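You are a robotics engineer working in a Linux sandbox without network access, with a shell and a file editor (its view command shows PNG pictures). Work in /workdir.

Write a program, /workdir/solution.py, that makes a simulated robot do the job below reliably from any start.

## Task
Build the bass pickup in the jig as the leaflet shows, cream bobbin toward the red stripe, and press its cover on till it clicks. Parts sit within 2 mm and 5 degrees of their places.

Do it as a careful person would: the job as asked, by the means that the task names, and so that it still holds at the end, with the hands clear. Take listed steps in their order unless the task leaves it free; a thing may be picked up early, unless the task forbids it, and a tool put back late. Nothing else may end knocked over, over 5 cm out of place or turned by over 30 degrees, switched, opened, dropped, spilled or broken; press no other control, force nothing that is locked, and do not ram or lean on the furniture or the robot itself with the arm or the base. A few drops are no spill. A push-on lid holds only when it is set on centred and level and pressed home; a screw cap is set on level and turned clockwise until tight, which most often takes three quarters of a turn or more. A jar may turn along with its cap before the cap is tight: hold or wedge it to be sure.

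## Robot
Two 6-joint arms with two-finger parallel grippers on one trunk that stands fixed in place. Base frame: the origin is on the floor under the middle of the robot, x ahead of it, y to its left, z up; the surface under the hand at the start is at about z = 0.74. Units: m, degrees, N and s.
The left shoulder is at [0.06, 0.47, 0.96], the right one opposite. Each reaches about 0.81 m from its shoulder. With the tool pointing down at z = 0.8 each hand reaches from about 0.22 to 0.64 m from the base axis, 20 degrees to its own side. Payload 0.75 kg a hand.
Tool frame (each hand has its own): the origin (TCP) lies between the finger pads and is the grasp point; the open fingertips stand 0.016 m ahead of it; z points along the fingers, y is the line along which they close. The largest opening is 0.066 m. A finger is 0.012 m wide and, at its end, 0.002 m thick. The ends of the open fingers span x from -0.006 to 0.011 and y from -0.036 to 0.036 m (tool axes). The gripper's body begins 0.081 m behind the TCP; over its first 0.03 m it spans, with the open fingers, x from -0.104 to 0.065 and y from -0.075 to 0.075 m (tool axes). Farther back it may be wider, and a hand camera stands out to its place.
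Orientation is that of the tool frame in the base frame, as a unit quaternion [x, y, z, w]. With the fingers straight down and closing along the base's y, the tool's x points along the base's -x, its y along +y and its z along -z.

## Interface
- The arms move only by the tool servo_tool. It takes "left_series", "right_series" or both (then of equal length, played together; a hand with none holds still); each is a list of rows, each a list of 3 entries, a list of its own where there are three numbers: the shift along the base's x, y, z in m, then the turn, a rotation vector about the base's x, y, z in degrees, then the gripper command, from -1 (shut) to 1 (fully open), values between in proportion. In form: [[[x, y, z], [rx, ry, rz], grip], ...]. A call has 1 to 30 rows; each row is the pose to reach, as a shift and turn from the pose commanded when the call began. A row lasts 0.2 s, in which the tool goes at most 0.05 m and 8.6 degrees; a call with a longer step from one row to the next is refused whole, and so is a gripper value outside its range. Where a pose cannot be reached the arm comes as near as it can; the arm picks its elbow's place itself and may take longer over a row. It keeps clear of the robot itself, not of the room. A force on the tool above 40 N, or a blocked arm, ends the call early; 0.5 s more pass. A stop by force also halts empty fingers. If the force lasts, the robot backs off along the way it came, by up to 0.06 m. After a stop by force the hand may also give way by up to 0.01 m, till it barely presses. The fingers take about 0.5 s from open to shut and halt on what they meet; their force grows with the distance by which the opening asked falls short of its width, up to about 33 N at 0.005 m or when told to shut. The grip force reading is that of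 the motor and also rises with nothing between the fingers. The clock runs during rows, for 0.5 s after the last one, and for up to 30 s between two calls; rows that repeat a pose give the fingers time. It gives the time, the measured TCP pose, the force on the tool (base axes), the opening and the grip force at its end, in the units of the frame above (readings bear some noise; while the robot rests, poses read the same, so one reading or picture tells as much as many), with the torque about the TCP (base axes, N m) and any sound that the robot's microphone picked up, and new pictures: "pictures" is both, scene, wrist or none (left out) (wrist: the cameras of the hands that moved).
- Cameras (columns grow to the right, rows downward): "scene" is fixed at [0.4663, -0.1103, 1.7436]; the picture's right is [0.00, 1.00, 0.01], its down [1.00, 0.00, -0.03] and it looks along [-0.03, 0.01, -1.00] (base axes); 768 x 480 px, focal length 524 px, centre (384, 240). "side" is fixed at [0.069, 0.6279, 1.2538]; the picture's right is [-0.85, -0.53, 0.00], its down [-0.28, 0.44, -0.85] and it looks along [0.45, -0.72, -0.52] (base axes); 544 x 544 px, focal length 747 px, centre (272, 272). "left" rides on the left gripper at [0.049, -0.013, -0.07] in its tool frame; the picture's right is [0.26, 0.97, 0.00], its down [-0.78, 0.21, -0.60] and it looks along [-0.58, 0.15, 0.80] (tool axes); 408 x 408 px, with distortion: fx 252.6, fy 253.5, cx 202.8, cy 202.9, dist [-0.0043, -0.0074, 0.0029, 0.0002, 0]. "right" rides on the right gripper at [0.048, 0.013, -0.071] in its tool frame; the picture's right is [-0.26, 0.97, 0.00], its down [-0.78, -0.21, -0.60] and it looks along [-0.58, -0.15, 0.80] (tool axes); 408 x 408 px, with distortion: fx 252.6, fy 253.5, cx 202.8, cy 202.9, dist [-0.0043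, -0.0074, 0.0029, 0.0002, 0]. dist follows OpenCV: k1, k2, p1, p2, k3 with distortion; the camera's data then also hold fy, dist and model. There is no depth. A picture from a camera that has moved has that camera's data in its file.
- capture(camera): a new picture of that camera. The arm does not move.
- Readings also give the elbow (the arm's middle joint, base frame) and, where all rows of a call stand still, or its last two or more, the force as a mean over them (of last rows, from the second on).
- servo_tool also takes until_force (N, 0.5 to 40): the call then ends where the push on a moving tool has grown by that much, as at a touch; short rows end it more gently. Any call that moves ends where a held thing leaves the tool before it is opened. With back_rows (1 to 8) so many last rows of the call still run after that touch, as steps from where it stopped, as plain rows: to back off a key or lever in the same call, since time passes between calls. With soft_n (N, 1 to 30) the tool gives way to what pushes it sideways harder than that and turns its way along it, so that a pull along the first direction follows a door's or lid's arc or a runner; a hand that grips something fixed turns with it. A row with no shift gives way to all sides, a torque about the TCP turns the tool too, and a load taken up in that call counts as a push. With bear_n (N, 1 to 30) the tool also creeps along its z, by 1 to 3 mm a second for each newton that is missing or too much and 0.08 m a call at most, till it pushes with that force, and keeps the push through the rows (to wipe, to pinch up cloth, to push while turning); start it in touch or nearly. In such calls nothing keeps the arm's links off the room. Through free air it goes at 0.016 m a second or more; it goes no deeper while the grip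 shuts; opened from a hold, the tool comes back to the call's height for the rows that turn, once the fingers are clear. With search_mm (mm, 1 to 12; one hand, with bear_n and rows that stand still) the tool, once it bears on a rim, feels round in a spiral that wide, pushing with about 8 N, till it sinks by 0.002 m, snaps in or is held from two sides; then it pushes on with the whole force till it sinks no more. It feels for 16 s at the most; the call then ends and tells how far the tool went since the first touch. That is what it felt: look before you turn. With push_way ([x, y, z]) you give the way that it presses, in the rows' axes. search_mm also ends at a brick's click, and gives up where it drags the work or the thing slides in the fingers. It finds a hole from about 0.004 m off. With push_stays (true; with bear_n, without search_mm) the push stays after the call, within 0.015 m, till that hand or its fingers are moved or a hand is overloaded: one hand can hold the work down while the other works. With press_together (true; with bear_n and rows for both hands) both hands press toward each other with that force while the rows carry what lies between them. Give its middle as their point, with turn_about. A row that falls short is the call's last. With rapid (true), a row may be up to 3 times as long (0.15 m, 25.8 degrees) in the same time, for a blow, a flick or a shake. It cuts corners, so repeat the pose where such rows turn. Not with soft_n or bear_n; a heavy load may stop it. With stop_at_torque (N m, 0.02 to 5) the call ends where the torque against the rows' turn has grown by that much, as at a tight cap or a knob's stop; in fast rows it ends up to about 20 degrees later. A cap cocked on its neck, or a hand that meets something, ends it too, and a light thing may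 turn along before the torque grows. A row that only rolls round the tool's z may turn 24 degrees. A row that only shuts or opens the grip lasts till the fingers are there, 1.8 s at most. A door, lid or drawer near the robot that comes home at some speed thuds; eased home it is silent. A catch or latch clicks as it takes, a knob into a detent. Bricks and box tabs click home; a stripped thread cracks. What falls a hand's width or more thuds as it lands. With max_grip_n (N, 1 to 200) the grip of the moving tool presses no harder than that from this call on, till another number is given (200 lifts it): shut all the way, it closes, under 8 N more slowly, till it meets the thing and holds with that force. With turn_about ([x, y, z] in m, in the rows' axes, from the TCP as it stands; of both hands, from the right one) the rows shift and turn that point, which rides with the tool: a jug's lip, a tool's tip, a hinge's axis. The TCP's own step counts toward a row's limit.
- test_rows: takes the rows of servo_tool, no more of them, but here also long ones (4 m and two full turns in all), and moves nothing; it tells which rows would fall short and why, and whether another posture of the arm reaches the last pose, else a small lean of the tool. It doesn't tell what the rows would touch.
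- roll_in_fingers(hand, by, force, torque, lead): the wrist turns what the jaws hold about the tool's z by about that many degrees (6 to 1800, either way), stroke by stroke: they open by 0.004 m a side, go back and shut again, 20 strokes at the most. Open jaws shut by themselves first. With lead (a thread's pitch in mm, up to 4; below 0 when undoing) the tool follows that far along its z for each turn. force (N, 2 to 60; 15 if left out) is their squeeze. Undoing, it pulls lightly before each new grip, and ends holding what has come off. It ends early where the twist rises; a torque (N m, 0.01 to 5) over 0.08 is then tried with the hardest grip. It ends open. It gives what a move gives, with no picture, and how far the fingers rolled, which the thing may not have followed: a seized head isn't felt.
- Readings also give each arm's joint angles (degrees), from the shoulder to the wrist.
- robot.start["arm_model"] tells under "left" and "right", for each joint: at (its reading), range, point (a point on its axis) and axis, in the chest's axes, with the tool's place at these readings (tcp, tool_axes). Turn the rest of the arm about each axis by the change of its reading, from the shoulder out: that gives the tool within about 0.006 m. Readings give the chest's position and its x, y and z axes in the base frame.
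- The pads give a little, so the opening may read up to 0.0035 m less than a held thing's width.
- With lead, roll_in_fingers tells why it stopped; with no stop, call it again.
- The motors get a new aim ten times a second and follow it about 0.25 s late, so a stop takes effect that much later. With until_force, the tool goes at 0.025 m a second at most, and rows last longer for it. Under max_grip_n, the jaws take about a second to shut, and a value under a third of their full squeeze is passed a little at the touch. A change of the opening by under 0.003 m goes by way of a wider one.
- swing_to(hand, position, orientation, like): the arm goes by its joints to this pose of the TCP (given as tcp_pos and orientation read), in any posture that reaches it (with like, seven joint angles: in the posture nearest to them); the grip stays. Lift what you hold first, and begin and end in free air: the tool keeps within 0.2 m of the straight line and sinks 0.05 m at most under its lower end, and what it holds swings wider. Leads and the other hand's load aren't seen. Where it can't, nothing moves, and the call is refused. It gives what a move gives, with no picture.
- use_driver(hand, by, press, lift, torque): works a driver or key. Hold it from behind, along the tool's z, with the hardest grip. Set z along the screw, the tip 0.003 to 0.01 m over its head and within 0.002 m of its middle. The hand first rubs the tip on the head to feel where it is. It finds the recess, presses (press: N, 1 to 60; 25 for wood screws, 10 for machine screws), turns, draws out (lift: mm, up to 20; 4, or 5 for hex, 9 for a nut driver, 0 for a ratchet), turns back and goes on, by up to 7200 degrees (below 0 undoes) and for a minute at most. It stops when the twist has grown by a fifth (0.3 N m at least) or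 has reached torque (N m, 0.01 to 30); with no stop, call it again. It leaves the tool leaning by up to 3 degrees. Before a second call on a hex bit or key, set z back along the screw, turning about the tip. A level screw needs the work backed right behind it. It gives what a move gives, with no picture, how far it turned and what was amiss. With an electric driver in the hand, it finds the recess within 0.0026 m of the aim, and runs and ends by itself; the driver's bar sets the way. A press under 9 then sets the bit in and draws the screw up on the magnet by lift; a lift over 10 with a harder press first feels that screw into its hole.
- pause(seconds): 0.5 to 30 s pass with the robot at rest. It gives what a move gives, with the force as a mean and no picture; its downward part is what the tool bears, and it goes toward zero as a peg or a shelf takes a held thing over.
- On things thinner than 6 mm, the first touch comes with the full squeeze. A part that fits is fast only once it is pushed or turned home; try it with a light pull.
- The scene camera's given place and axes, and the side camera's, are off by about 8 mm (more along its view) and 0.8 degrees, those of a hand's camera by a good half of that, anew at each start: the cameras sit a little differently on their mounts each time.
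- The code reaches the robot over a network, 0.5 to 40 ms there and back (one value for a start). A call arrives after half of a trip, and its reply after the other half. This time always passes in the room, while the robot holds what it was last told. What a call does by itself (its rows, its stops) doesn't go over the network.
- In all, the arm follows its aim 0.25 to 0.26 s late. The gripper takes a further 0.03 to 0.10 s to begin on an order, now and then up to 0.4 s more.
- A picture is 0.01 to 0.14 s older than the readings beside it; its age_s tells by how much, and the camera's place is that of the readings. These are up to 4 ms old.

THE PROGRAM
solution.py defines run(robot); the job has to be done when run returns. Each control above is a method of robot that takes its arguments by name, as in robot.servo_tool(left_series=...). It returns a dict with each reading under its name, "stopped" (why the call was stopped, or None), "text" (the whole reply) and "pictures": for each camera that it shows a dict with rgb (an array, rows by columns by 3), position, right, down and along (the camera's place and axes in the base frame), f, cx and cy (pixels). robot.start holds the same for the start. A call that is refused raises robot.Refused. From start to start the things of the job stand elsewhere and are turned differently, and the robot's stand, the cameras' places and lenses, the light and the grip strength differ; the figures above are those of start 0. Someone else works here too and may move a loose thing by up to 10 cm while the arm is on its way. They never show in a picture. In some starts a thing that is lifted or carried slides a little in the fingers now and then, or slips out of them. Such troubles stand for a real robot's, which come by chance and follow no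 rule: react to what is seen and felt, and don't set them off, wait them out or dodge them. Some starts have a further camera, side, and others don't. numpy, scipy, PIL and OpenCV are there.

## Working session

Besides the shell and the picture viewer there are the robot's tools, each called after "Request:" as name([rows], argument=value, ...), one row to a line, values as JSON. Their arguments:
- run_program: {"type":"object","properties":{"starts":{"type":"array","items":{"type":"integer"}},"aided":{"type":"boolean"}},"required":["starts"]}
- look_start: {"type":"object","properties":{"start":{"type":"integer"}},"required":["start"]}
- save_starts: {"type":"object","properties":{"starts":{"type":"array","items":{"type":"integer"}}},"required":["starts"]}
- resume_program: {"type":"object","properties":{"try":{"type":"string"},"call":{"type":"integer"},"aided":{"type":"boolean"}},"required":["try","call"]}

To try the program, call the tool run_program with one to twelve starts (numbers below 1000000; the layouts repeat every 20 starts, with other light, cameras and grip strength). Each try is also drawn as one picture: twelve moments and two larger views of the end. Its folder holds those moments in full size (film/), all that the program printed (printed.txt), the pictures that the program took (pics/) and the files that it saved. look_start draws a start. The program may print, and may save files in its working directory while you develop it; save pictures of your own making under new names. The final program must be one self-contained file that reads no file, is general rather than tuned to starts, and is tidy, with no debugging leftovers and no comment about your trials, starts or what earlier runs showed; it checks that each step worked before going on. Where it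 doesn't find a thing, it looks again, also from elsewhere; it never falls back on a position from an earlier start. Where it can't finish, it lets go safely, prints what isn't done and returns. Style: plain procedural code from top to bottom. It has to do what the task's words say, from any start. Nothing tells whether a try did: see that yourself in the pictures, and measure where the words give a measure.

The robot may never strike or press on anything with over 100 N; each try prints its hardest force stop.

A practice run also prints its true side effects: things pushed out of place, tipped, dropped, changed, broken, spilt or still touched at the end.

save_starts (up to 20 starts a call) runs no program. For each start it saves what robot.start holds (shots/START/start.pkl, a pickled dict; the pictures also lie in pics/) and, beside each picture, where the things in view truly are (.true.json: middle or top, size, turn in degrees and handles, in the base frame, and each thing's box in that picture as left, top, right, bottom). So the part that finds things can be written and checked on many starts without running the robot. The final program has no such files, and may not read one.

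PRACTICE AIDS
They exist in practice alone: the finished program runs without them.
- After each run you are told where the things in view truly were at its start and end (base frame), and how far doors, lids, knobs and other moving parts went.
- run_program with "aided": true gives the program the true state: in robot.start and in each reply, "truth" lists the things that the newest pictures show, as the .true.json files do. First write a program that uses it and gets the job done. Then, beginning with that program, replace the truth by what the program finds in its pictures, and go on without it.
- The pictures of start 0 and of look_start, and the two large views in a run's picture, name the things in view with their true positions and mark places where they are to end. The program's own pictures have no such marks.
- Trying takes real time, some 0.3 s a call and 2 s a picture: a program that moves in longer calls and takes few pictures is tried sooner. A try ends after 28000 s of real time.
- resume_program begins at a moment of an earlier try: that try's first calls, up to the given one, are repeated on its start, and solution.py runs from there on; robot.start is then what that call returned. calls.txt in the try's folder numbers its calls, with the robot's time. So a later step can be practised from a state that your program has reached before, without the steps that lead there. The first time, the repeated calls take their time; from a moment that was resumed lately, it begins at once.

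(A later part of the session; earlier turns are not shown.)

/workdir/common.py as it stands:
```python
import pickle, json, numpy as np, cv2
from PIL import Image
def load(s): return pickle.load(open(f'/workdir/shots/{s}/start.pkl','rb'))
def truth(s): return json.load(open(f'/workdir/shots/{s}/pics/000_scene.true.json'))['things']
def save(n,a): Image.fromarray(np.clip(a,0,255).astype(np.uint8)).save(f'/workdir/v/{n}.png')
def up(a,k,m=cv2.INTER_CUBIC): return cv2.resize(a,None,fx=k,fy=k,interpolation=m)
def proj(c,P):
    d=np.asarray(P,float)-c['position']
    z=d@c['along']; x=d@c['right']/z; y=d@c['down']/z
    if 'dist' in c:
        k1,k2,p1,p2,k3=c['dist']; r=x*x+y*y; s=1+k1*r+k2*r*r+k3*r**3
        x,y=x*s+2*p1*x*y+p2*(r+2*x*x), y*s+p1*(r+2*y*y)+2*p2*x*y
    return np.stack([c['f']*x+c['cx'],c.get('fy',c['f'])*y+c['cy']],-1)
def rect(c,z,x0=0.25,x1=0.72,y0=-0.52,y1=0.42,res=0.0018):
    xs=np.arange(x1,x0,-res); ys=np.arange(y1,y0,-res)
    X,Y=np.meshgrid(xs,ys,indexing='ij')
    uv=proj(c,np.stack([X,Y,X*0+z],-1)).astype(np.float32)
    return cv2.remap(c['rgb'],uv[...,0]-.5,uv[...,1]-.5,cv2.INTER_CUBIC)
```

View /workdir/v/r0.png

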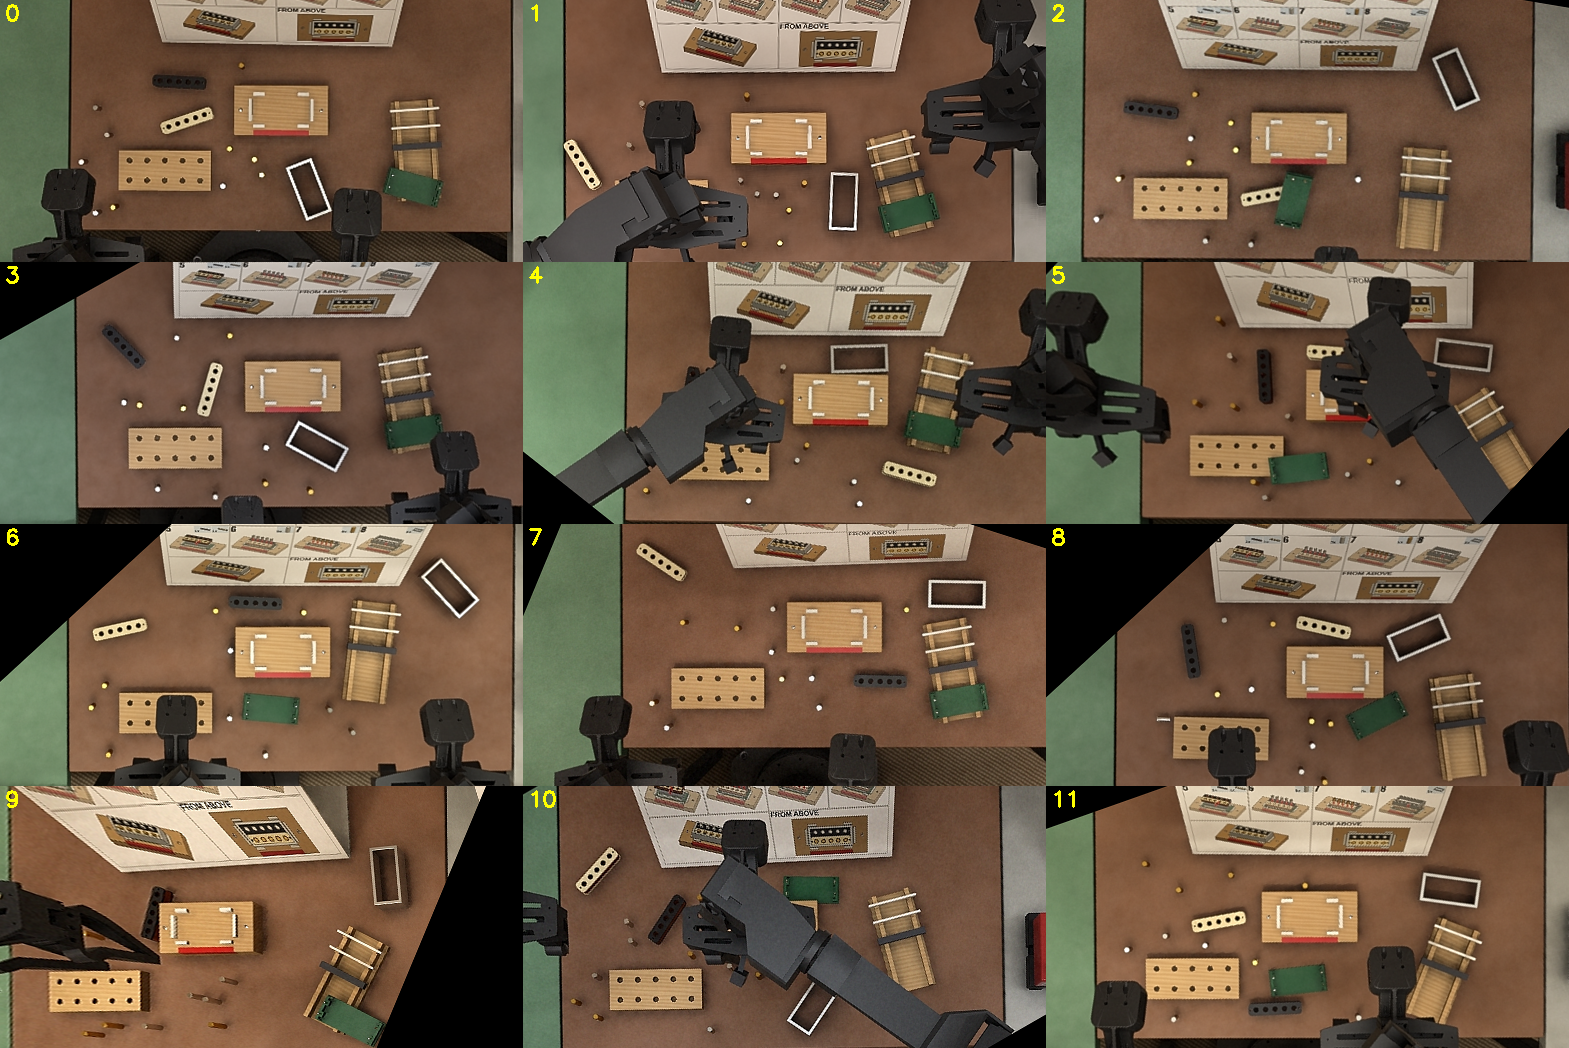

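View /workdir/v/r1.png

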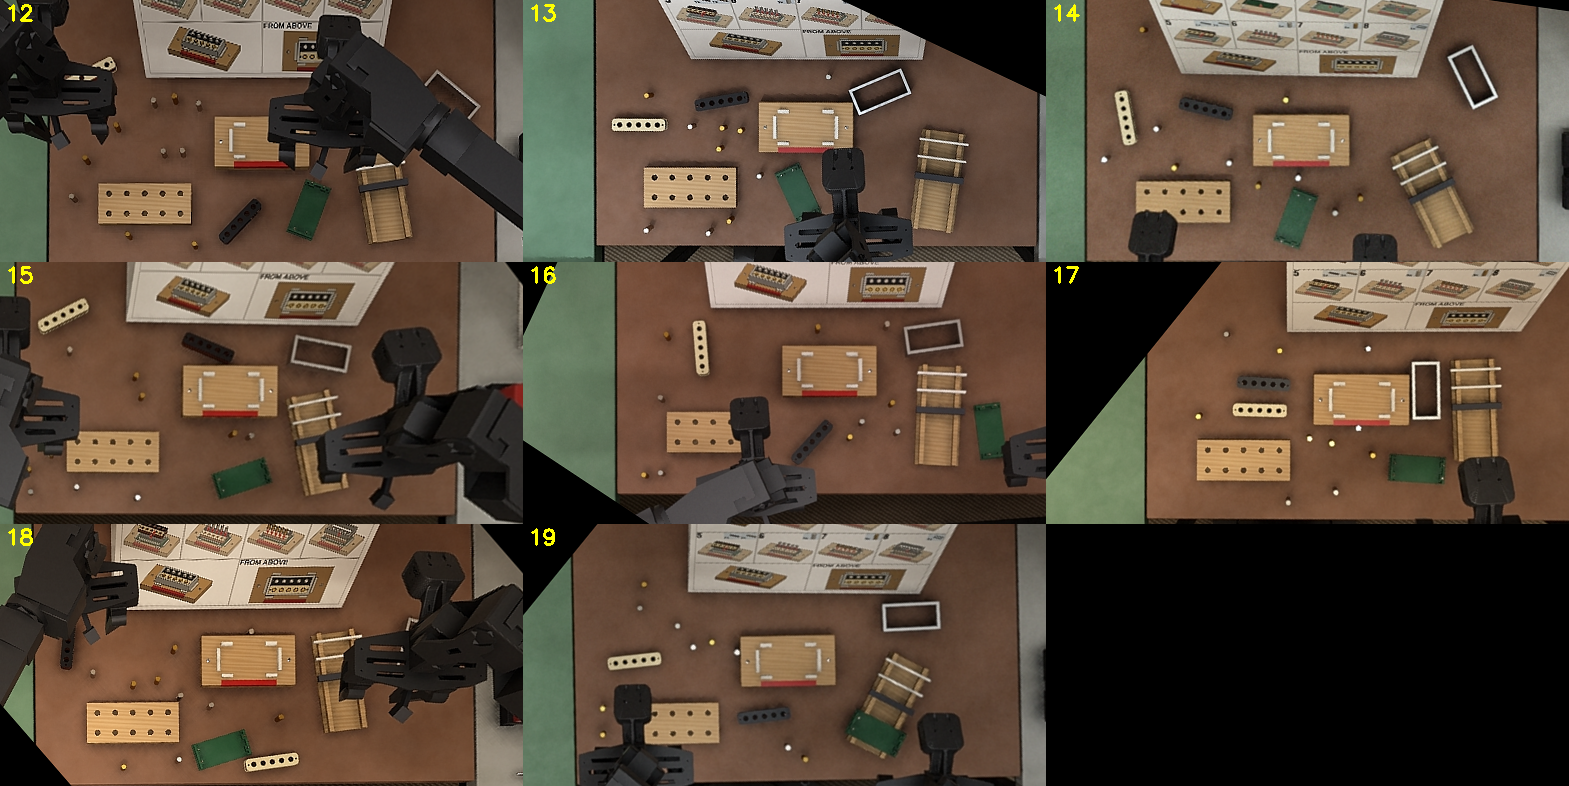

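```bash
cd /workdir; cat > probe_lib.py <<'E'
import numpy as np, pickle, time
from scipy.spatial.transform import Rotation as Rot
DOWN=np.array([[-1.,0,0],[0,1,0],[0,0,-1]])
def rv(v): return Rot.from_rotvec(np.asarray(v,float),degrees=True).as_matrix()
def down(yaw=0,pitch=0): return rv([0,0,yaw])@rv([0,-pitch,0])@DOWN
S={}
LOG=[]
def init(robot):
    S['r']=robot; S['last']=robot.start
    for h in ('left','right'):
        S[h]=dict(p=np.array(robot.start[h+'_tcp_pos']),R=Rot.from_quat(robot.start[h+'_orientation']).as_matrix(),g=1.0)
def meas(h,r=None):
    r=r or S['last']
    return np.array(r[h+'_tcp_pos']),Rot.from_quat(r[h+'_orientation']).as_matrix()
def move(h,p=None,R=None,g=None,step=0.04,hold=0,pic=None,tag='',**kw):
    s=S[h]
    p=s['p'] if p is None else np.array(p,float); R=s['R'] if R is None else R; g=s['g'] if g is None else g
    d=p-s['p']; w=Rot.from_matrix(R@s['R'].T).as_rotvec(degrees=True)
    n=int(max(1,np.ceil(np.linalg.norm(d)/step),np.ceil(np.linalg.norm(w)/8)))
    rows=[[(d*(i+1)/n).tolist(),(w*(i+1)/n).tolist(),g] for i in range(n)]
    rows+=[rows[-1]]*hold
    if pic: kw['pictures']=pic
    r=S['r'].servo_tool(**{h+'_series':rows},**kw)
    s.update(p=p,R=R,g=g); S['last']=r
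    mp,mR=meas(h)
    print(tag,h,'t',r['time'],'cmd',p.round(4),'err mm',((mp-p)*1000).round(1),'rot',Rot.from_matrix(mR@R.T).as_rotvec(degrees=True).round(2),'F',r[h+'_wrist_force'],'w',r[h+'_width'],r[h+'_grasp_force'],'q',r[h+'_joint angles'],r['stopped'])
    LOG.append(dict(tag=tag,h=h,p=p,R=R,g=g,r=r))
    return r
def dump(n='log.pkl'): pickle.dump(LOG,open(n,'wb'))
E
cat probe_lib.py > solution.py; cat >> solution.py <<'E'
def run(robot):
    init(robot)
    r=move('left',[0.35,0.35,1.0],down(0))
    print(r['text']); print(r.keys())
    move('right',[0.55,-0.14,0.95],down(0,10),pic='wrist',tag='leafA')
    move('right',[0.62,-0.14,0.90],down(0,10),pic='wrist',tag='leafB')
    move('right',[0.62,-0.14,0.84],down(0,10),pic='wrist',tag='leafB2')
    move('right',[0.68,-0.14,0.96],down(0,25),pic='wrist',tag='leafC')
    move('right',[0.64,-0.02,0.96],down(0,25),pic='wrist',tag='leafD')
    move('right',[0.50,-0.08,0.85],down(0),pic='wrist',tag='jig')
    move('right',[0.50,-0.08,0.81],down(0),pic='both',tag='jig2')
    move('right',[0.50,-0.08,0.81],down(0),g=-1,hold=4,pic='wrist',tag='jig3')
    move('right',[0.50,-0.08,0.81],down(0),g=-0.4,hold=4,pic='wrist',tag='jig4')
    move('right',[0.39,-0.328,0.86],down(0),g=1,pic='wrist',tag='plate')
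    move('right',[0.37,-0.328,0.81],down(0),pic='wrist',tag='plate2')
    move('right',[0.39,-0.35,0.81],down(75),pic='wrist',tag='plate3')
    move('right',[0.39,-0.31,0.81],down(-75),pic='wrist',tag='plate4')
    move('right',[0.38,-0.13,0.84],down(0),pic='wrist',tag='cover')
    move('right',[0.38,-0.15,0.81],down(90),pic='both',tag='cover2')
    move('right',[0.38,-0.35,1.0],down(0))
    move('left',[0.50,0.08,0.85],down(0),pic='wrist',tag='bob')
    r=move('left',[0.50,0.08,0.80],down(0),pic='both',tag='bob2')
    print(r['text']); print(r.get('truth'))
    dump()
E
```

```text
(no output)
```

Request:
run_program(starts=[0], aided=true)

```text
start 0: the program ran to its end; ended at 36 s after 19 calls; force stops 0; side effects: none; picture: runs/002_start0/film.png
truly, at the start (base frame, m): pickup base plate middle [0.39, -0.328, 0.762], turned 75.0 degrees; ferrite bar middle [0.463, -0.335, 0.757], turned -86.0 degrees; spacer strip middle [0.498, -0.333, 0.757], turned -86.0 degrees; spacer strip middle [0.529, -0.33, 0.757], turned -86.0 degrees; cream bobbin middle [0.507, 0.081, 0.746], turned 109.0 degrees; gold pole piece middle [0.607, -0.018, 0.752], turned 19.0 degrees; gold pole piece middle [0.438, -0.043, 0.752], turned 79.0 degrees; gold pole piece middle [0.351, 0.21, 0.752], turned -38.0 degrees; gold pole piece middle [0.457, 0.002, 0.752], turned 164.0 degrees; gold pole piece middle [0.41, -0.056, 0.752], turned 173.0 degrees; black bobbin middle [0.578, 0.096, 0.746], turned 87.0 degrees; silver pole piece middle [0.432, 0.267, 0.752], turned 112.0 degrees; silver pole piece middle [0.481, 0.222, 0.752], turned -19.0 degrees; silver pole piece middle [0.34, 0.241, 0.752], turned -109.0 degrees; silver pole piece middle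 [0.39, 0.014, 0.752], turned -129.0 degrees; silver pole piece middle [0.529, 0.243, 0.752], turned 61.0 degrees
truly, at the end (base frame, m): pickup base plate middle [0.393, -0.316, 0.762], turned 67.0 degrees; ferrite bar middle [0.463, -0.335, 0.757], turned -86.0 degrees; spacer strip middle [0.498, -0.333, 0.757], turned -86.0 degrees; spacer strip middle [0.529, -0.33, 0.757], turned -86.0 degrees; cream bobbin middle [0.507, 0.081, 0.746], turned 109.0 degrees; gold pole piece middle [0.607, -0.018, 0.752], turned 19.0 degrees; gold pole piece middle [0.438, -0.043, 0.752], turned 79.0 degrees; gold pole piece middle [0.351, 0.21, 0.752], turned -38.0 degrees; gold pole piece middle [0.457, 0.002, 0.752], turned 164.0 degrees; gold pole piece middle [0.41, -0.056, 0.752], turned 173.0 degrees; black bobbin middle [0.578, 0.096, 0.746], turned 87.0 degrees; silver pole piece middle [0.432, 0.267, 0.752], turned 112.0 degrees; silver pole piece middle [0.481, 0.222, 0.752], turned -19.0 degrees; silver pole piece middle [0.34, 0.241, 0.752], turned -109.0 degrees; silver pole piece middle [0.39, 0.014, 0.752], turned -129.0 degrees; silver pole piece middle [0.529, 0.243, 0.752], turned 61.0 degrees
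t joints allow a turn about the tool's z of: [210.0, -130.0]
chest position: [0.0001, 0.0, 0.96]
chest axes: [[1.0, 0.0, 0.0], [0.0, 1.0, 0.0], [0.0, 0.0, 1.0]]
[{'name': 'pickup base plate', 'centre': [0.393, -0.316, 0.762], 'size': [0.102, 0.049, 0.016], 'yaw': 67.0, 'tilt': 0, 'foot_top_z': [0.754, 0.769]}, {'name': 'ferrite bar', 'centre': [0.463, -0.335, 0.757], 'size': [0.088, 0.012, 0.006], 'yaw': -86.0, 'tilt': 0, 'foot_top_z': [0.754, 0.76]}, {'name': 'spacer strip', 'centre': [0.498, -0.333, 0.757], 'size': [0.088, 0.004, 0.006], 'yaw': -86.0, 'tilt': 0, 'foot_top_z': [0.754, 0.76]}, {'name': 'spacer strip', 'centre': [0.529, -0.33, 0.757], 'size': [0.088, 0.004, 0.006], 'yaw': -86.0, 'tilt': 0, 'foot_top_z': [0.754, 0.76]}, {'name': 'cream bobbin', 'centre': [0.507, 0.081, 0.746], 'size': [0.096, 0.021, 0.013], 'yaw': 109.0, 'tilt': 0, 'foot_top_z': [0.74, 0.753]}, {'name': 'gold pole piece', 'centre': [0.607, -0.018, 0.752], 'size': [0.01, 0.009, 0.024], 'yaw': 19.0, 'tilt': 0, 'foot_top_z': [0.74, 0.763]}, {'name': 'gold pole piece', 'centre': [0.438, -0.043, 0.752], 'size': [0.01, 0.009, 0.024], 'yaw': 79.0, 'tilt': 0, 'foot_top_z': [0.74, 0.763]}, {'name': 'gold pole piece', 'centre': [0.351, 0.21, 0.752], 'size': [0.01, 0.009, 0.024], 'yaw': -38.0, 'tilt': 0, 'foot_top_z': [0.74, 0.763]}, {'name': 'gold pole piece', 'centre': [0.457, 0.002, 0.752], 'size': [0.01, 0.009, 0.024], 'yaw': 164.0, 'tilt': 0, 'foot_top_z': [0.74, 0.763]}, {'name': 'gold pole piece', 'centre': [0.41, -0.056, 0.752], 'size': [0.01, 0.009, 0.024], 'yaw': 173.0, 'tilt': 0, 'foot_top_z': [0.74, 0.763]}, {'name': 'black bobbin', 'centre': [0.578, 0.096, 0.746], 'size': [0.096, 0.021, 0.013], 'yaw': 87.0, 'tilt': 0, 'foot_top_z': [0.74, 0.753]}, {'name': 'silver pole piece', 'centre':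 [0.432, 0.267, 0.752], 'size': [0.01, 0.009, 0.024], 'yaw': 112.0, 'tilt': 0, 'foot_top_z': [0.74, 0.763]}, {'name': 'silver pole piece', 'centre': [0.481, 0.222, 0.752], 'size': [0.01, 0.009, 0.024], 'yaw': -19.0, 'tilt': 0, 'foot_top_z': [0.74, 0.763]}, {'name': 'silver pole piece', 'centre': [0.34, 0.241, 0.752], 'size': [0.01, 0.009, 0.024], 'yaw': -109.0, 'tilt': 0, 'foot_top_z': [0.74, 0.763]}, {'name': 'silver pole piece', 'centre': [0.39, 0.014, 0.752], 'size': [0.01, 0.009, 0.024], 'yaw': -129.0, 'tilt': 0, 'foot_top_z': [0.74, 0.763]}, {'name': 'silver pole piece', 'centre': [0.529, 0.243, 0.752], 'size': [0.01, 0.009, 0.024], 'yaw': 61.0, 'tilt': 0, 'foot_top_z': [0.74, 0.763]}]
```

Request:
look_start(start=8)

```text
time: 0.0
left_tcp_pos: [0.3453, 0.0792, 1.0272]
left_orientation: [0.0, 1.0, 0.006, -0.003]
left_wrist_force: [-0.3, 0.0, 0.3]
left_moment: [-0.01, 0.01, 0.02]
left_width: 0.0659
left_grasp_force: 0.0
left_joint angles: [53.9, 26.7, 0.0, 58.4, 0.0, 95.7, 53.8]
left_elbow: [0.171, 0.3181, 1.2011]
right_tcp_pos: [0.3581, -0.2162, 1.0604]
right_orientation: [-0.001, 1.0, -0.004, -0.003]
right_wrist_force: [-0.2, -0.2, -1.4]
right_moment: [-0.02, -0.01, -0.04]
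right_width: 0.0659
right_grasp_force: 0.1
right_joint angles: [40.4, 6.5, 0.0, 81.8, 0.0, 92.3, 40.3]
right_elbow: [0.1312, -0.409, 1.2509]
chest position: [-0.0, -0.0001, 0.9599]
chest axes: [[1.0, 0.0004, 0.0], [-0.0004, 1.0, 0.0], [0.0, 0.0, 1.0]]
pictures: runs/003_start8/pics/000_scene.png, runs/003_start8/pics/000_right.png, runs/003_start8/pics/000_left.png, runs/003_start8/pics/000_side.png
```

```bash
cd /workdir; ls -R runs/002_start0 | head -80; cut -c1-330 runs/002_start0/printed.txt; cat runs/002_start0/calls.txt | cut -c1-200
```

```text
runs/002_start0:
calls.txt
film
film.png
log.pkl
pics
printed.txt
solution.py

runs/002_start0/film:
00_0s.png
01_5s.png
02_5s.png
03_10s.png
04_16s.png
05_24s.png
06_24s.png
07_30s.png
08_35s.png
09_36s.png
10_36s.png
11_36s.png

runs/002_start0/pics:
000_left.json
000_left.png
000_right.json
000_right.png
000_scene.json
000_scene.png
000_side.json
000_side.png
002_right.json
002_right.png
003_right.json
003_right.png
005_right.json
005_right.png
006_right.json
006_right.png
007_right.json
007_right.png
008_right.json
008_right.png
009_right.json
009_right.png
009_scene.json
009_scene.png
010_right.json
010_right.png
011_right.json
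011_right.png
012_right.json
012_right.png
014_right.json
014_right.png
015_right.json
015_right.png
016_right.json
016_right.png
018_right.json
018_right.png
019_right.json
019_right.png
019_scene.json
019_scene.png
021_left.json
021_left.png
023_left.json
023_left.png
023_scene.json
023_scene.png
 left t 1.8 cmd [0.35 0.35 1.  ] err mm [-3.9 -2.7  0.1] rot [ 0.    0.8  -0.23] F [3.8, -1.4, 1.1] w 0.066 0.0 q [23.0, -7.3, 0.0, 109.8, 0.3, 78.2, 22.8] None
time: 1.8
left_tcp_pos: [0.3461, 0.3473, 1.0001]
left_orientation: [0.002, 1.0, 0.0, -0.007]
left_wrist_force: [3.8, -1.4, 1.1]
left_moment: [0.04, 0.18, -0.02]
left_width: 0.066
left_grasp_force: 0.0
left_joint angles: [23.0, -7.3, 0.0, 109.8, 0.3, 78.2, 22.8]
left_elbow: [0.0791, 0.4621, 1.265]
right_tcp_pos: [0.3078, -0.1757, 1.0865]
right_orientation: [0.0, 1.0, -0.003, -0.003]
right_wrist_force: [-0.3, 0.4, -0.6]
right_moment: [0.0, 0.0, 0.01]
right_width: 0.066
right_grasp_force: 0.1
right_joint angles: [49.9, 5.6, 0.0, 78.0, 0.0, 96.9, 49.9]
right_elbow: [0.1171, -0.402, 1.2529]
left joints allow a turn about the tool's z of: [190.0, -150.0]
chest position: [0.0001, 0.0, 0.96]
chest axes: [[1.0, 0.0, 0.0], [0.0, 1.0, 0.0], [0.0, 0.0, 1.0]]
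dict_keys(['stopped', 'text', 'time', 'left_tcp_pos', 'left_orientation', 'left_wrist_force', 'left_moment', 'left_width', 'left_grasp_force', 'left_joint angles', 'left_elbow', 'right_tcp_pos', 'right_orientation', 'right_wrist_force', 'right_moment', 'right_width', 'right_grasp_force', 'right_joint angles', 'right_elbow', "lef
leafA right t 3.9 cmd [ 0.55 -0.14  0.95] err mm [-2.8 -0.9  1.4] rot [0.33 0.24 0.14] F [-10.6, -7.7, -2.5] w 0.066 0.0 q [35.9, 47.3, 0.0, 37.2, -5.4, 87.4, 35.5] None
leafB right t 5.0 cmd [ 0.62 -0.14  0.9 ] err mm [-44.1  -2.2  30.5] rot [0.22 0.13 0.13] F [-5.1, -2.8, -0.3] w 0.066 0.0 q [34.2, 60.8, 0.0, 15.1, -5.4, 95.7, 33.1] None
leafB2 right t 6.1 cmd [ 0.62 -0.14  0.84] err mm [-46.8  -3.5   9.1] rot [-0.94  1.85  0.26] F [12.2, 8.8, -1.3] w 0.066 0.0 q [34.2, 58.7, 0.0, 34.8, -5.3, 80.4, 34.4] None
leafC right t 7.2 cmd [ 0.68 -0.14  0.96] err mm [-77.5  -0.5 -29.8] rot [0.49 7.62 0.46] F [-4.7, -3.7, -0.3] w 0.066 0.0 q [34.2, 61.2, 0.0, 15.5, -9.1, 88.5, 32.8] None
leafD right t 8.0 cmd [ 0.64 -0.02  0.96] err mm [ -41.5 -114.2  -31.8] rot [0.24 7.75 0.52] F [-2.6, -1.9, 0.8] w 0.066 0.1 q [34.9, 62.6, 0.0, 13.1, -9.4, 89.8, 33.3] None
jig right t 9.7 cmd [ 0.5  -0.08  0.85] err mm [ -44.6 -116.   -43.7] rot [-0.8   8.49  0.  ] F [7.1, 5.2, -3.0] w 0.066 0.0 q [33.1, 41.4, 0.0, 76.9, 4.3, 69.4, 31.3] None
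jig2 right t 10.4 cmd [ 0.5  -0.08  0.81] err mm [ -40.9 -113.   -22.1] rot [0.57 6.65 0.11] F [1.8, 0.5, 2.7] w 0.066 0.1 q [33.0, 42.6, 0.0, 78.3, 4.6, 64.5, 30.7] None
jig3 right t 12.4 cmd [ 0.5  -0.08  0.81] err mm [ -41.4 -113.4  -25.2] rot [1.03 6.65 0.11] F [-0.2, -1.0, 2.0] w 0.0 25.4 q [32.9, 42.7, 0.0, 78.8, 5.0, 63.7, 30.3] None
jig4 right t 14.2 cmd [ 0.5  -0.08  0.81] err mm [ -41.6 -114.   -25.8] rot [ 0.8   6.77 -0.23] F [-0.9, -0.5, 2.2] w 0.0199 0.0 q [32.9, 42.7, 0.0, 78.9, 4.8, 63.7, 30.8] None
plate right t 16.1 cmd [ 0.39  -0.328  0.86 ] err mm [ -43.2 -108.9  -30.4] rot [ 1.03  8.26 -0.23] F [5.8, 1.1, -2.1] w 0.066 0.0 q [5.4, 10.0, 0.0, 126.5, 2.3, 51.7, 4.0] None
plate2 right t 17.1 cmd [ 0.37  -0.328  0.81 ] err mm [ -35.6 -112.7  -19.9] rot [1.03 6.54 0.  ] F [0.9, -0.2, 2.4] w 0.066 0.1 q [4.9, 13.9, 0.0, 132.0, 2.5, 40.5, 3.0] None
plate3 right t 19.7 cmd [ 0.39 -0.35  0.81] err mm [ -43.  -112.1  -23.8] rot [-6.    3.49 -0.39] F [-0.7, -0.1, 1.8] w 0.066 0.1 q [5.5, 14.9, 0.0, 131.5, -9.2, 38.0, -61.7] None
plate4 right t 24.1 cmd [ 0.39 -0.31  0.81] err mm [ -45.2 -113.8  -31.5] rot [6.06 2.43 0.23] F [4.4, -0.3, -3.0] w 0.066 0.0 q [4.9, 15.6, 0.0, 132.9, 11.4, 33.9, 70.0] None
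cover right t 26.6 cmd [ 0.38 -0.13  0.84] err mm [ -43.4 -116.6  -25.6] rot [ 0.8   6.65 -0.69] F [-4.9, -4.6, 1.2] w 0.066 0.0 q [36.3, 19.8, 0.0, 114.5, 6.0, 50.8, 33.0] None
cover2 right t 29.6 cmd [ 0.38 -0.15  0.81] err mm [ -39.9 -112.2  -23. ] rot [-6.49  1.13 -0.81] F [0.9, 1.2, 2.2] w 0.066 0.2 q [39.0, 22.8, 0.0, 116.7, -6.0, 45.7, -45.8] None
 right t 32.6 cmd [ 0.38 -0.35  1.  ] err mm [ -42.8 -110.4  -36.6] rot [0.8  8.6  0.69] F [0.1, 0.4, -3.3] w 0.066 0.0 q [1.4, -6.3, 0.0, 116.6, 0.9, 78.4, 0.5] None
bob left t 34.9 cmd [0.5  0.08 0.85] err mm [-2.2  2.9  6.4] rot [-0.57 -0.11 -0.11] F [-7.9, 7.4, -1.5] w 0.066 0.0 q [41.3, 56.8, 0.0, 36.8, 0.4, 86.0, 41.2] None
bob2 left t 35.9 cmd [0.5  0.08 0.8 ] err mm [-1.9  3.   7.4] rot [-0.46 -0.11  0.  ] F [1.5, -2.4, 2.9] w 0.066 0.0 q [41.3, 59.2, 0.0, 41.4, 0.4, 79.0, 41.2] None
time: 35.9
left_tcp_pos: [0.4981, 0.083, 0.8074]
left_orientation: [0.0, 1.0, -0.004, 0.001]
left_wrist_force: [1.5, -2.4, 2.9]
left_moment: [0.07, 0.16, 0.0]
left_width: 0.066
left_grasp_force: 0.0
left_joint angles: [41.3, 59.2, 0.0, 41.4, 0.4, 79.0, 41.2]
left_elbow: [0.276, 0.2799, 1.0619]
right_tcp_pos: [0.3379, -0.4609, 0.9651]
right_orientation: [-0.003, 0.997, 0.008, -0.074]
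right_wrist_force: [1.6, 0.0, -2.8]
right_moment: [0.03, -0.19, 0.02]
right_width: 0.066
right_grasp_force: 0.0
right_joint angles: [1.2, -6.4, 0.0, 116.4, 1.0, 78.6, 0.5]
right_elbow: [0.0859, -0.4688, 1.2649]
left joints allow a turn about the tool's z of: [210.0, -130.0]
chest position: [0.0001, 0.0, 0.96]
chest axes: [[1.0, 0.0, 0.0], [0.0, 1.0, 0.0], [0.0, 0.0, 1.0]]
[{'name': 'pickup base plate', 'centre': [0.393, -0.316, 0.762], 'size': [0.102, 0.049, 0.016], 'yaw': 67.0, 'tilt': 0, 'foot_top_z': [0.754, 0.769]}, {'name': 'ferrite bar', 'centre': [0.463, -0.335, 0.757], 'size': [0.088, 0.012, 0.006], 'yaw': -86.0, 'tilt': 0, 'foot_top_z': [0.754, 0.76]}, {'name': 'spacer strip', 'centre': 
1 1.8 s servo_tool
2 3.9 s servo_tool
3 5.0 s servo_tool
4 6.1 s servo_tool
5 7.2 s servo_tool
6 8.0 s servo_tool
7 9.7 s servo_tool
8 10.4 s servo_tool
9 12.4 s servo_tool
10 14.2 s servo_tool
11 16.1 s servo_tool
12 17.1 s servo_tool
13 19.7 s servo_tool
14 24.1 s servo_tool
15 26.6 s servo_tool
16 29.6 s servo_tool
17 32.6 s servo_tool
18 34.9 s servo_tool
19 35.9 s servo_tool
```

View /workdir/runs/002_start0/film.png

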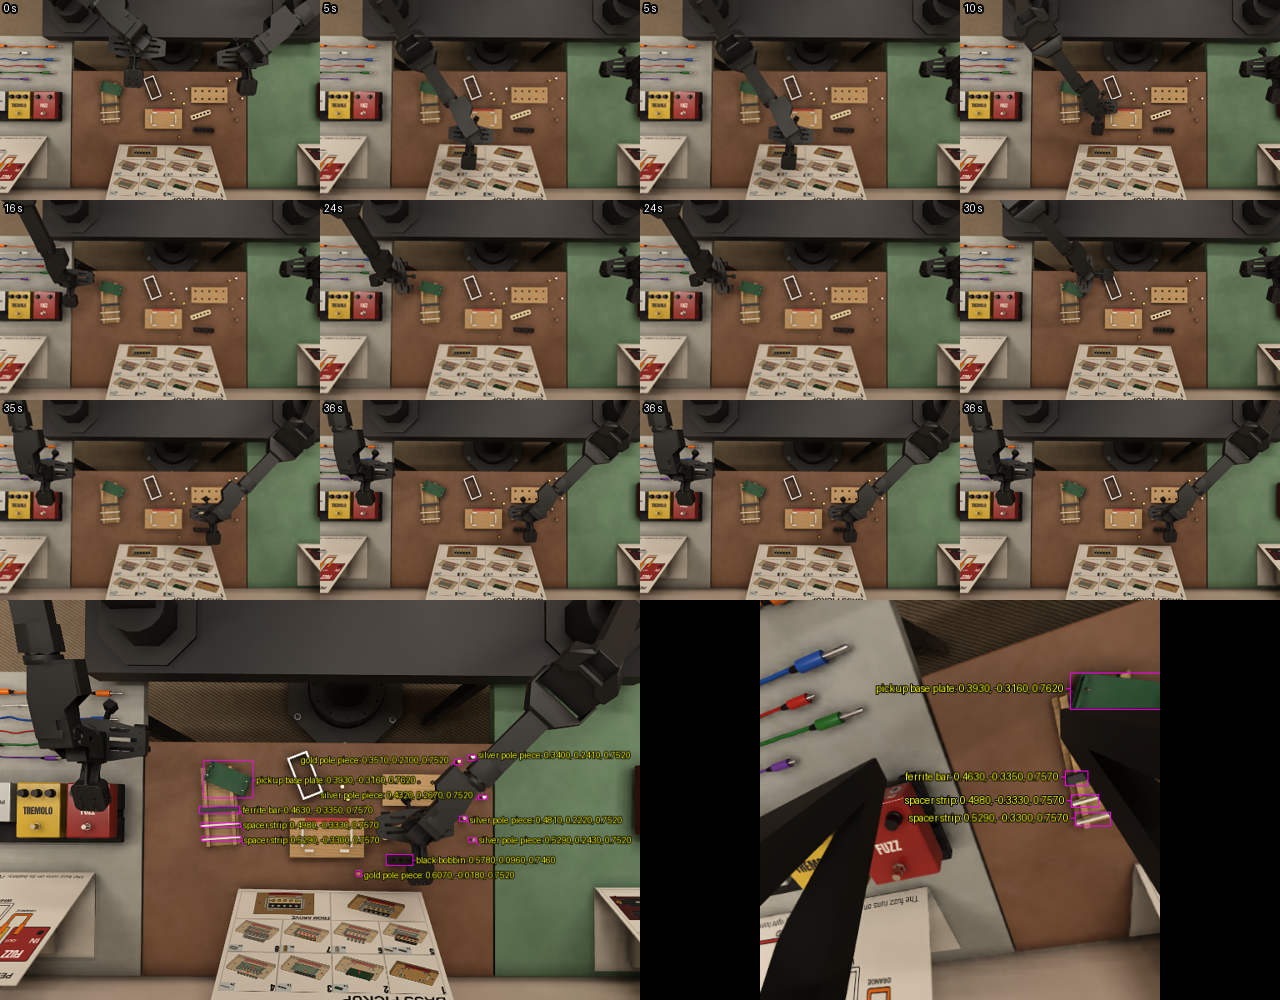

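View /workdir/runs/003_start8/pics/000_side.png

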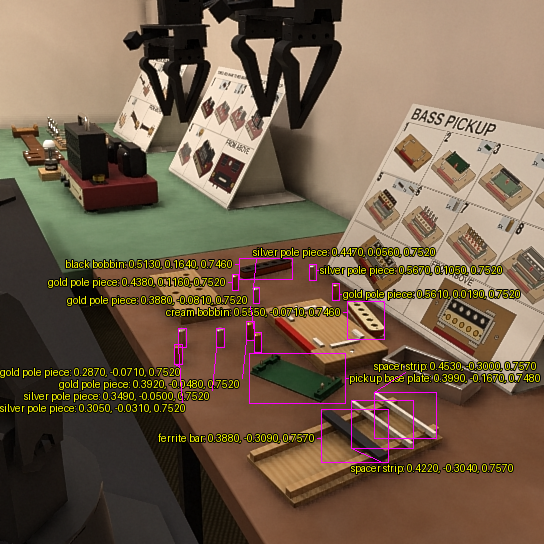

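```bash
cd /workdir; cat >> common.py <<'E'
def sheet(name,ims,cols=3,k=1.0,labels=None):
    ims=[up(a,k) if k!=1 else a.copy() for a in ims]
    if labels:
        for a,l in zip(ims,labels): cv2.putText(a,str(l),(4,16),0,.5,(255,255,0),1)
    while len(ims)%cols: ims.append(ims[0]*0)
    save(name,np.vstack([np.hstack(ims[i:i+cols]) for i in range(0,len(ims),cols)]))
def rlog(run,n='log.pkl'):
    import glob
    return pickle.load(open(glob.glob(f'/workdir/runs/{run:03d}_*')[0]+'/'+n,'rb'))
E
python3 -c "
from common import *
L=[l for l in rlog(2) if l['r'].get('pictures')]
L=[l for l in L if l['tag'] in ('leafA','leafB','leafB2','leafD','jig','jig3','jig4','cover','cover2','bob','bob2')]
sheet('a',[l['r']['pictures'][l['h']]['rgb'] for l in L],4,1.0,[l['tag'] for l in L])
for l in rlog(2)[2:5]: print(l['r']['text'][:200],'...',l['r']['text'][-500:])
"
```

```text
time: 5.0
left_tcp_pos: [0.3459, 0.3486, 0.9999]
left_orientation: [0.0, 1.0, -0.001, -0.008]
left_wrist_force: [3.4, -2.1, 0.7]
left_moment: [0.06, 0.02, -0.03]
left_width: 0.066
left_grasp_force: 0. ... rist_force: [-5.1, -2.8, -0.3]
right_moment: [0.05, -0.15, -0.02]
right_width: 0.066
right_grasp_force: 0.0
right_joint angles: [34.2, 60.8, 0.0, 15.1, -5.4, 95.7, 33.1]
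right_elbow: [0.3008, -0.307, 1.054]
right hand out of reach, approached as far as the arm can: row 2 (row 2: the arm is stretched; short by 0.025 m and 0.0 degrees)
right joints allow a turn about the tool's z of: [140.0, -200.0]
chest position: [0.0001, 0.0, 0.96]
chest axes: [[1.0, 0.0, 0.0], [0.0, 1.0, 0.0], [0.0, 0.0, 1.0]]
time: 6.1
left_tcp_pos: [0.3458, 0.3486, 0.9999]
left_orientation: [0.0, 1.0, -0.002, -0.008]
left_wrist_force: [3.8, -1.9, 0.1]
left_moment: [0.02, 0.05, 0.0]
left_width: 0.066
left_grasp_force: 0.2
 ... t_elbow: [0.0791, 0.4621, 1.265]
right_tcp_pos: [0.5732, -0.1435, 0.8491]
right_orientation: [-0.003, 0.997, -0.008, 0.071]
right_wrist_force: [12.2, 8.8, -1.3]
right_moment: [-0.08, 0.13, 0.0]
right_width: 0.066
right_grasp_force: 0.0
right_joint angles: [34.2, 58.7, 0.0, 34.8, -5.3, 80.4, 34.4]
right_elbow: [0.2981, -0.3092, 1.065]
right joints allow a turn about the tool's z of: [140.0, -210.0]
chest position: [0.0001, 0.0, 0.96]
chest axes: [[1.0, 0.0, 0.0], [0.0, 1.0, 0.0], [0.0, 0.0, 1.0]]
time: 7.2
left_tcp_pos: [0.3457, 0.3487, 0.9999]
left_orientation: [0.0, 1.0, -0.002, -0.008]
left_wrist_force: [3.2, -1.7, 0.4]
left_moment: [0.05, 0.04, 0.03]
left_width: 0.066
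left_grasp_force: 0.1 ... st_force: [-4.7, -3.7, -0.3]
right_moment: [0.13, -0.08, -0.03]
right_width: 0.066
right_grasp_force: 0.0
right_joint angles: [34.2, 61.2, 0.0, 15.5, -9.1, 88.5, 32.8]
right_elbow: [0.3012, -0.3061, 1.0519]
right hand out of reach, approached as far as the arm can: row 3 (row 3: the arm is stretched; short by 0.033 m and 4.0 degrees)
right joints allow a turn about the tool's z of: [140.0, -200.0]
chest position: [0.0001, 0.0, 0.96]
chest axes: [[1.0, 0.0, 0.0], [0.0, 1.0, 0.0], [0.0, 0.0, 1.0]]
```

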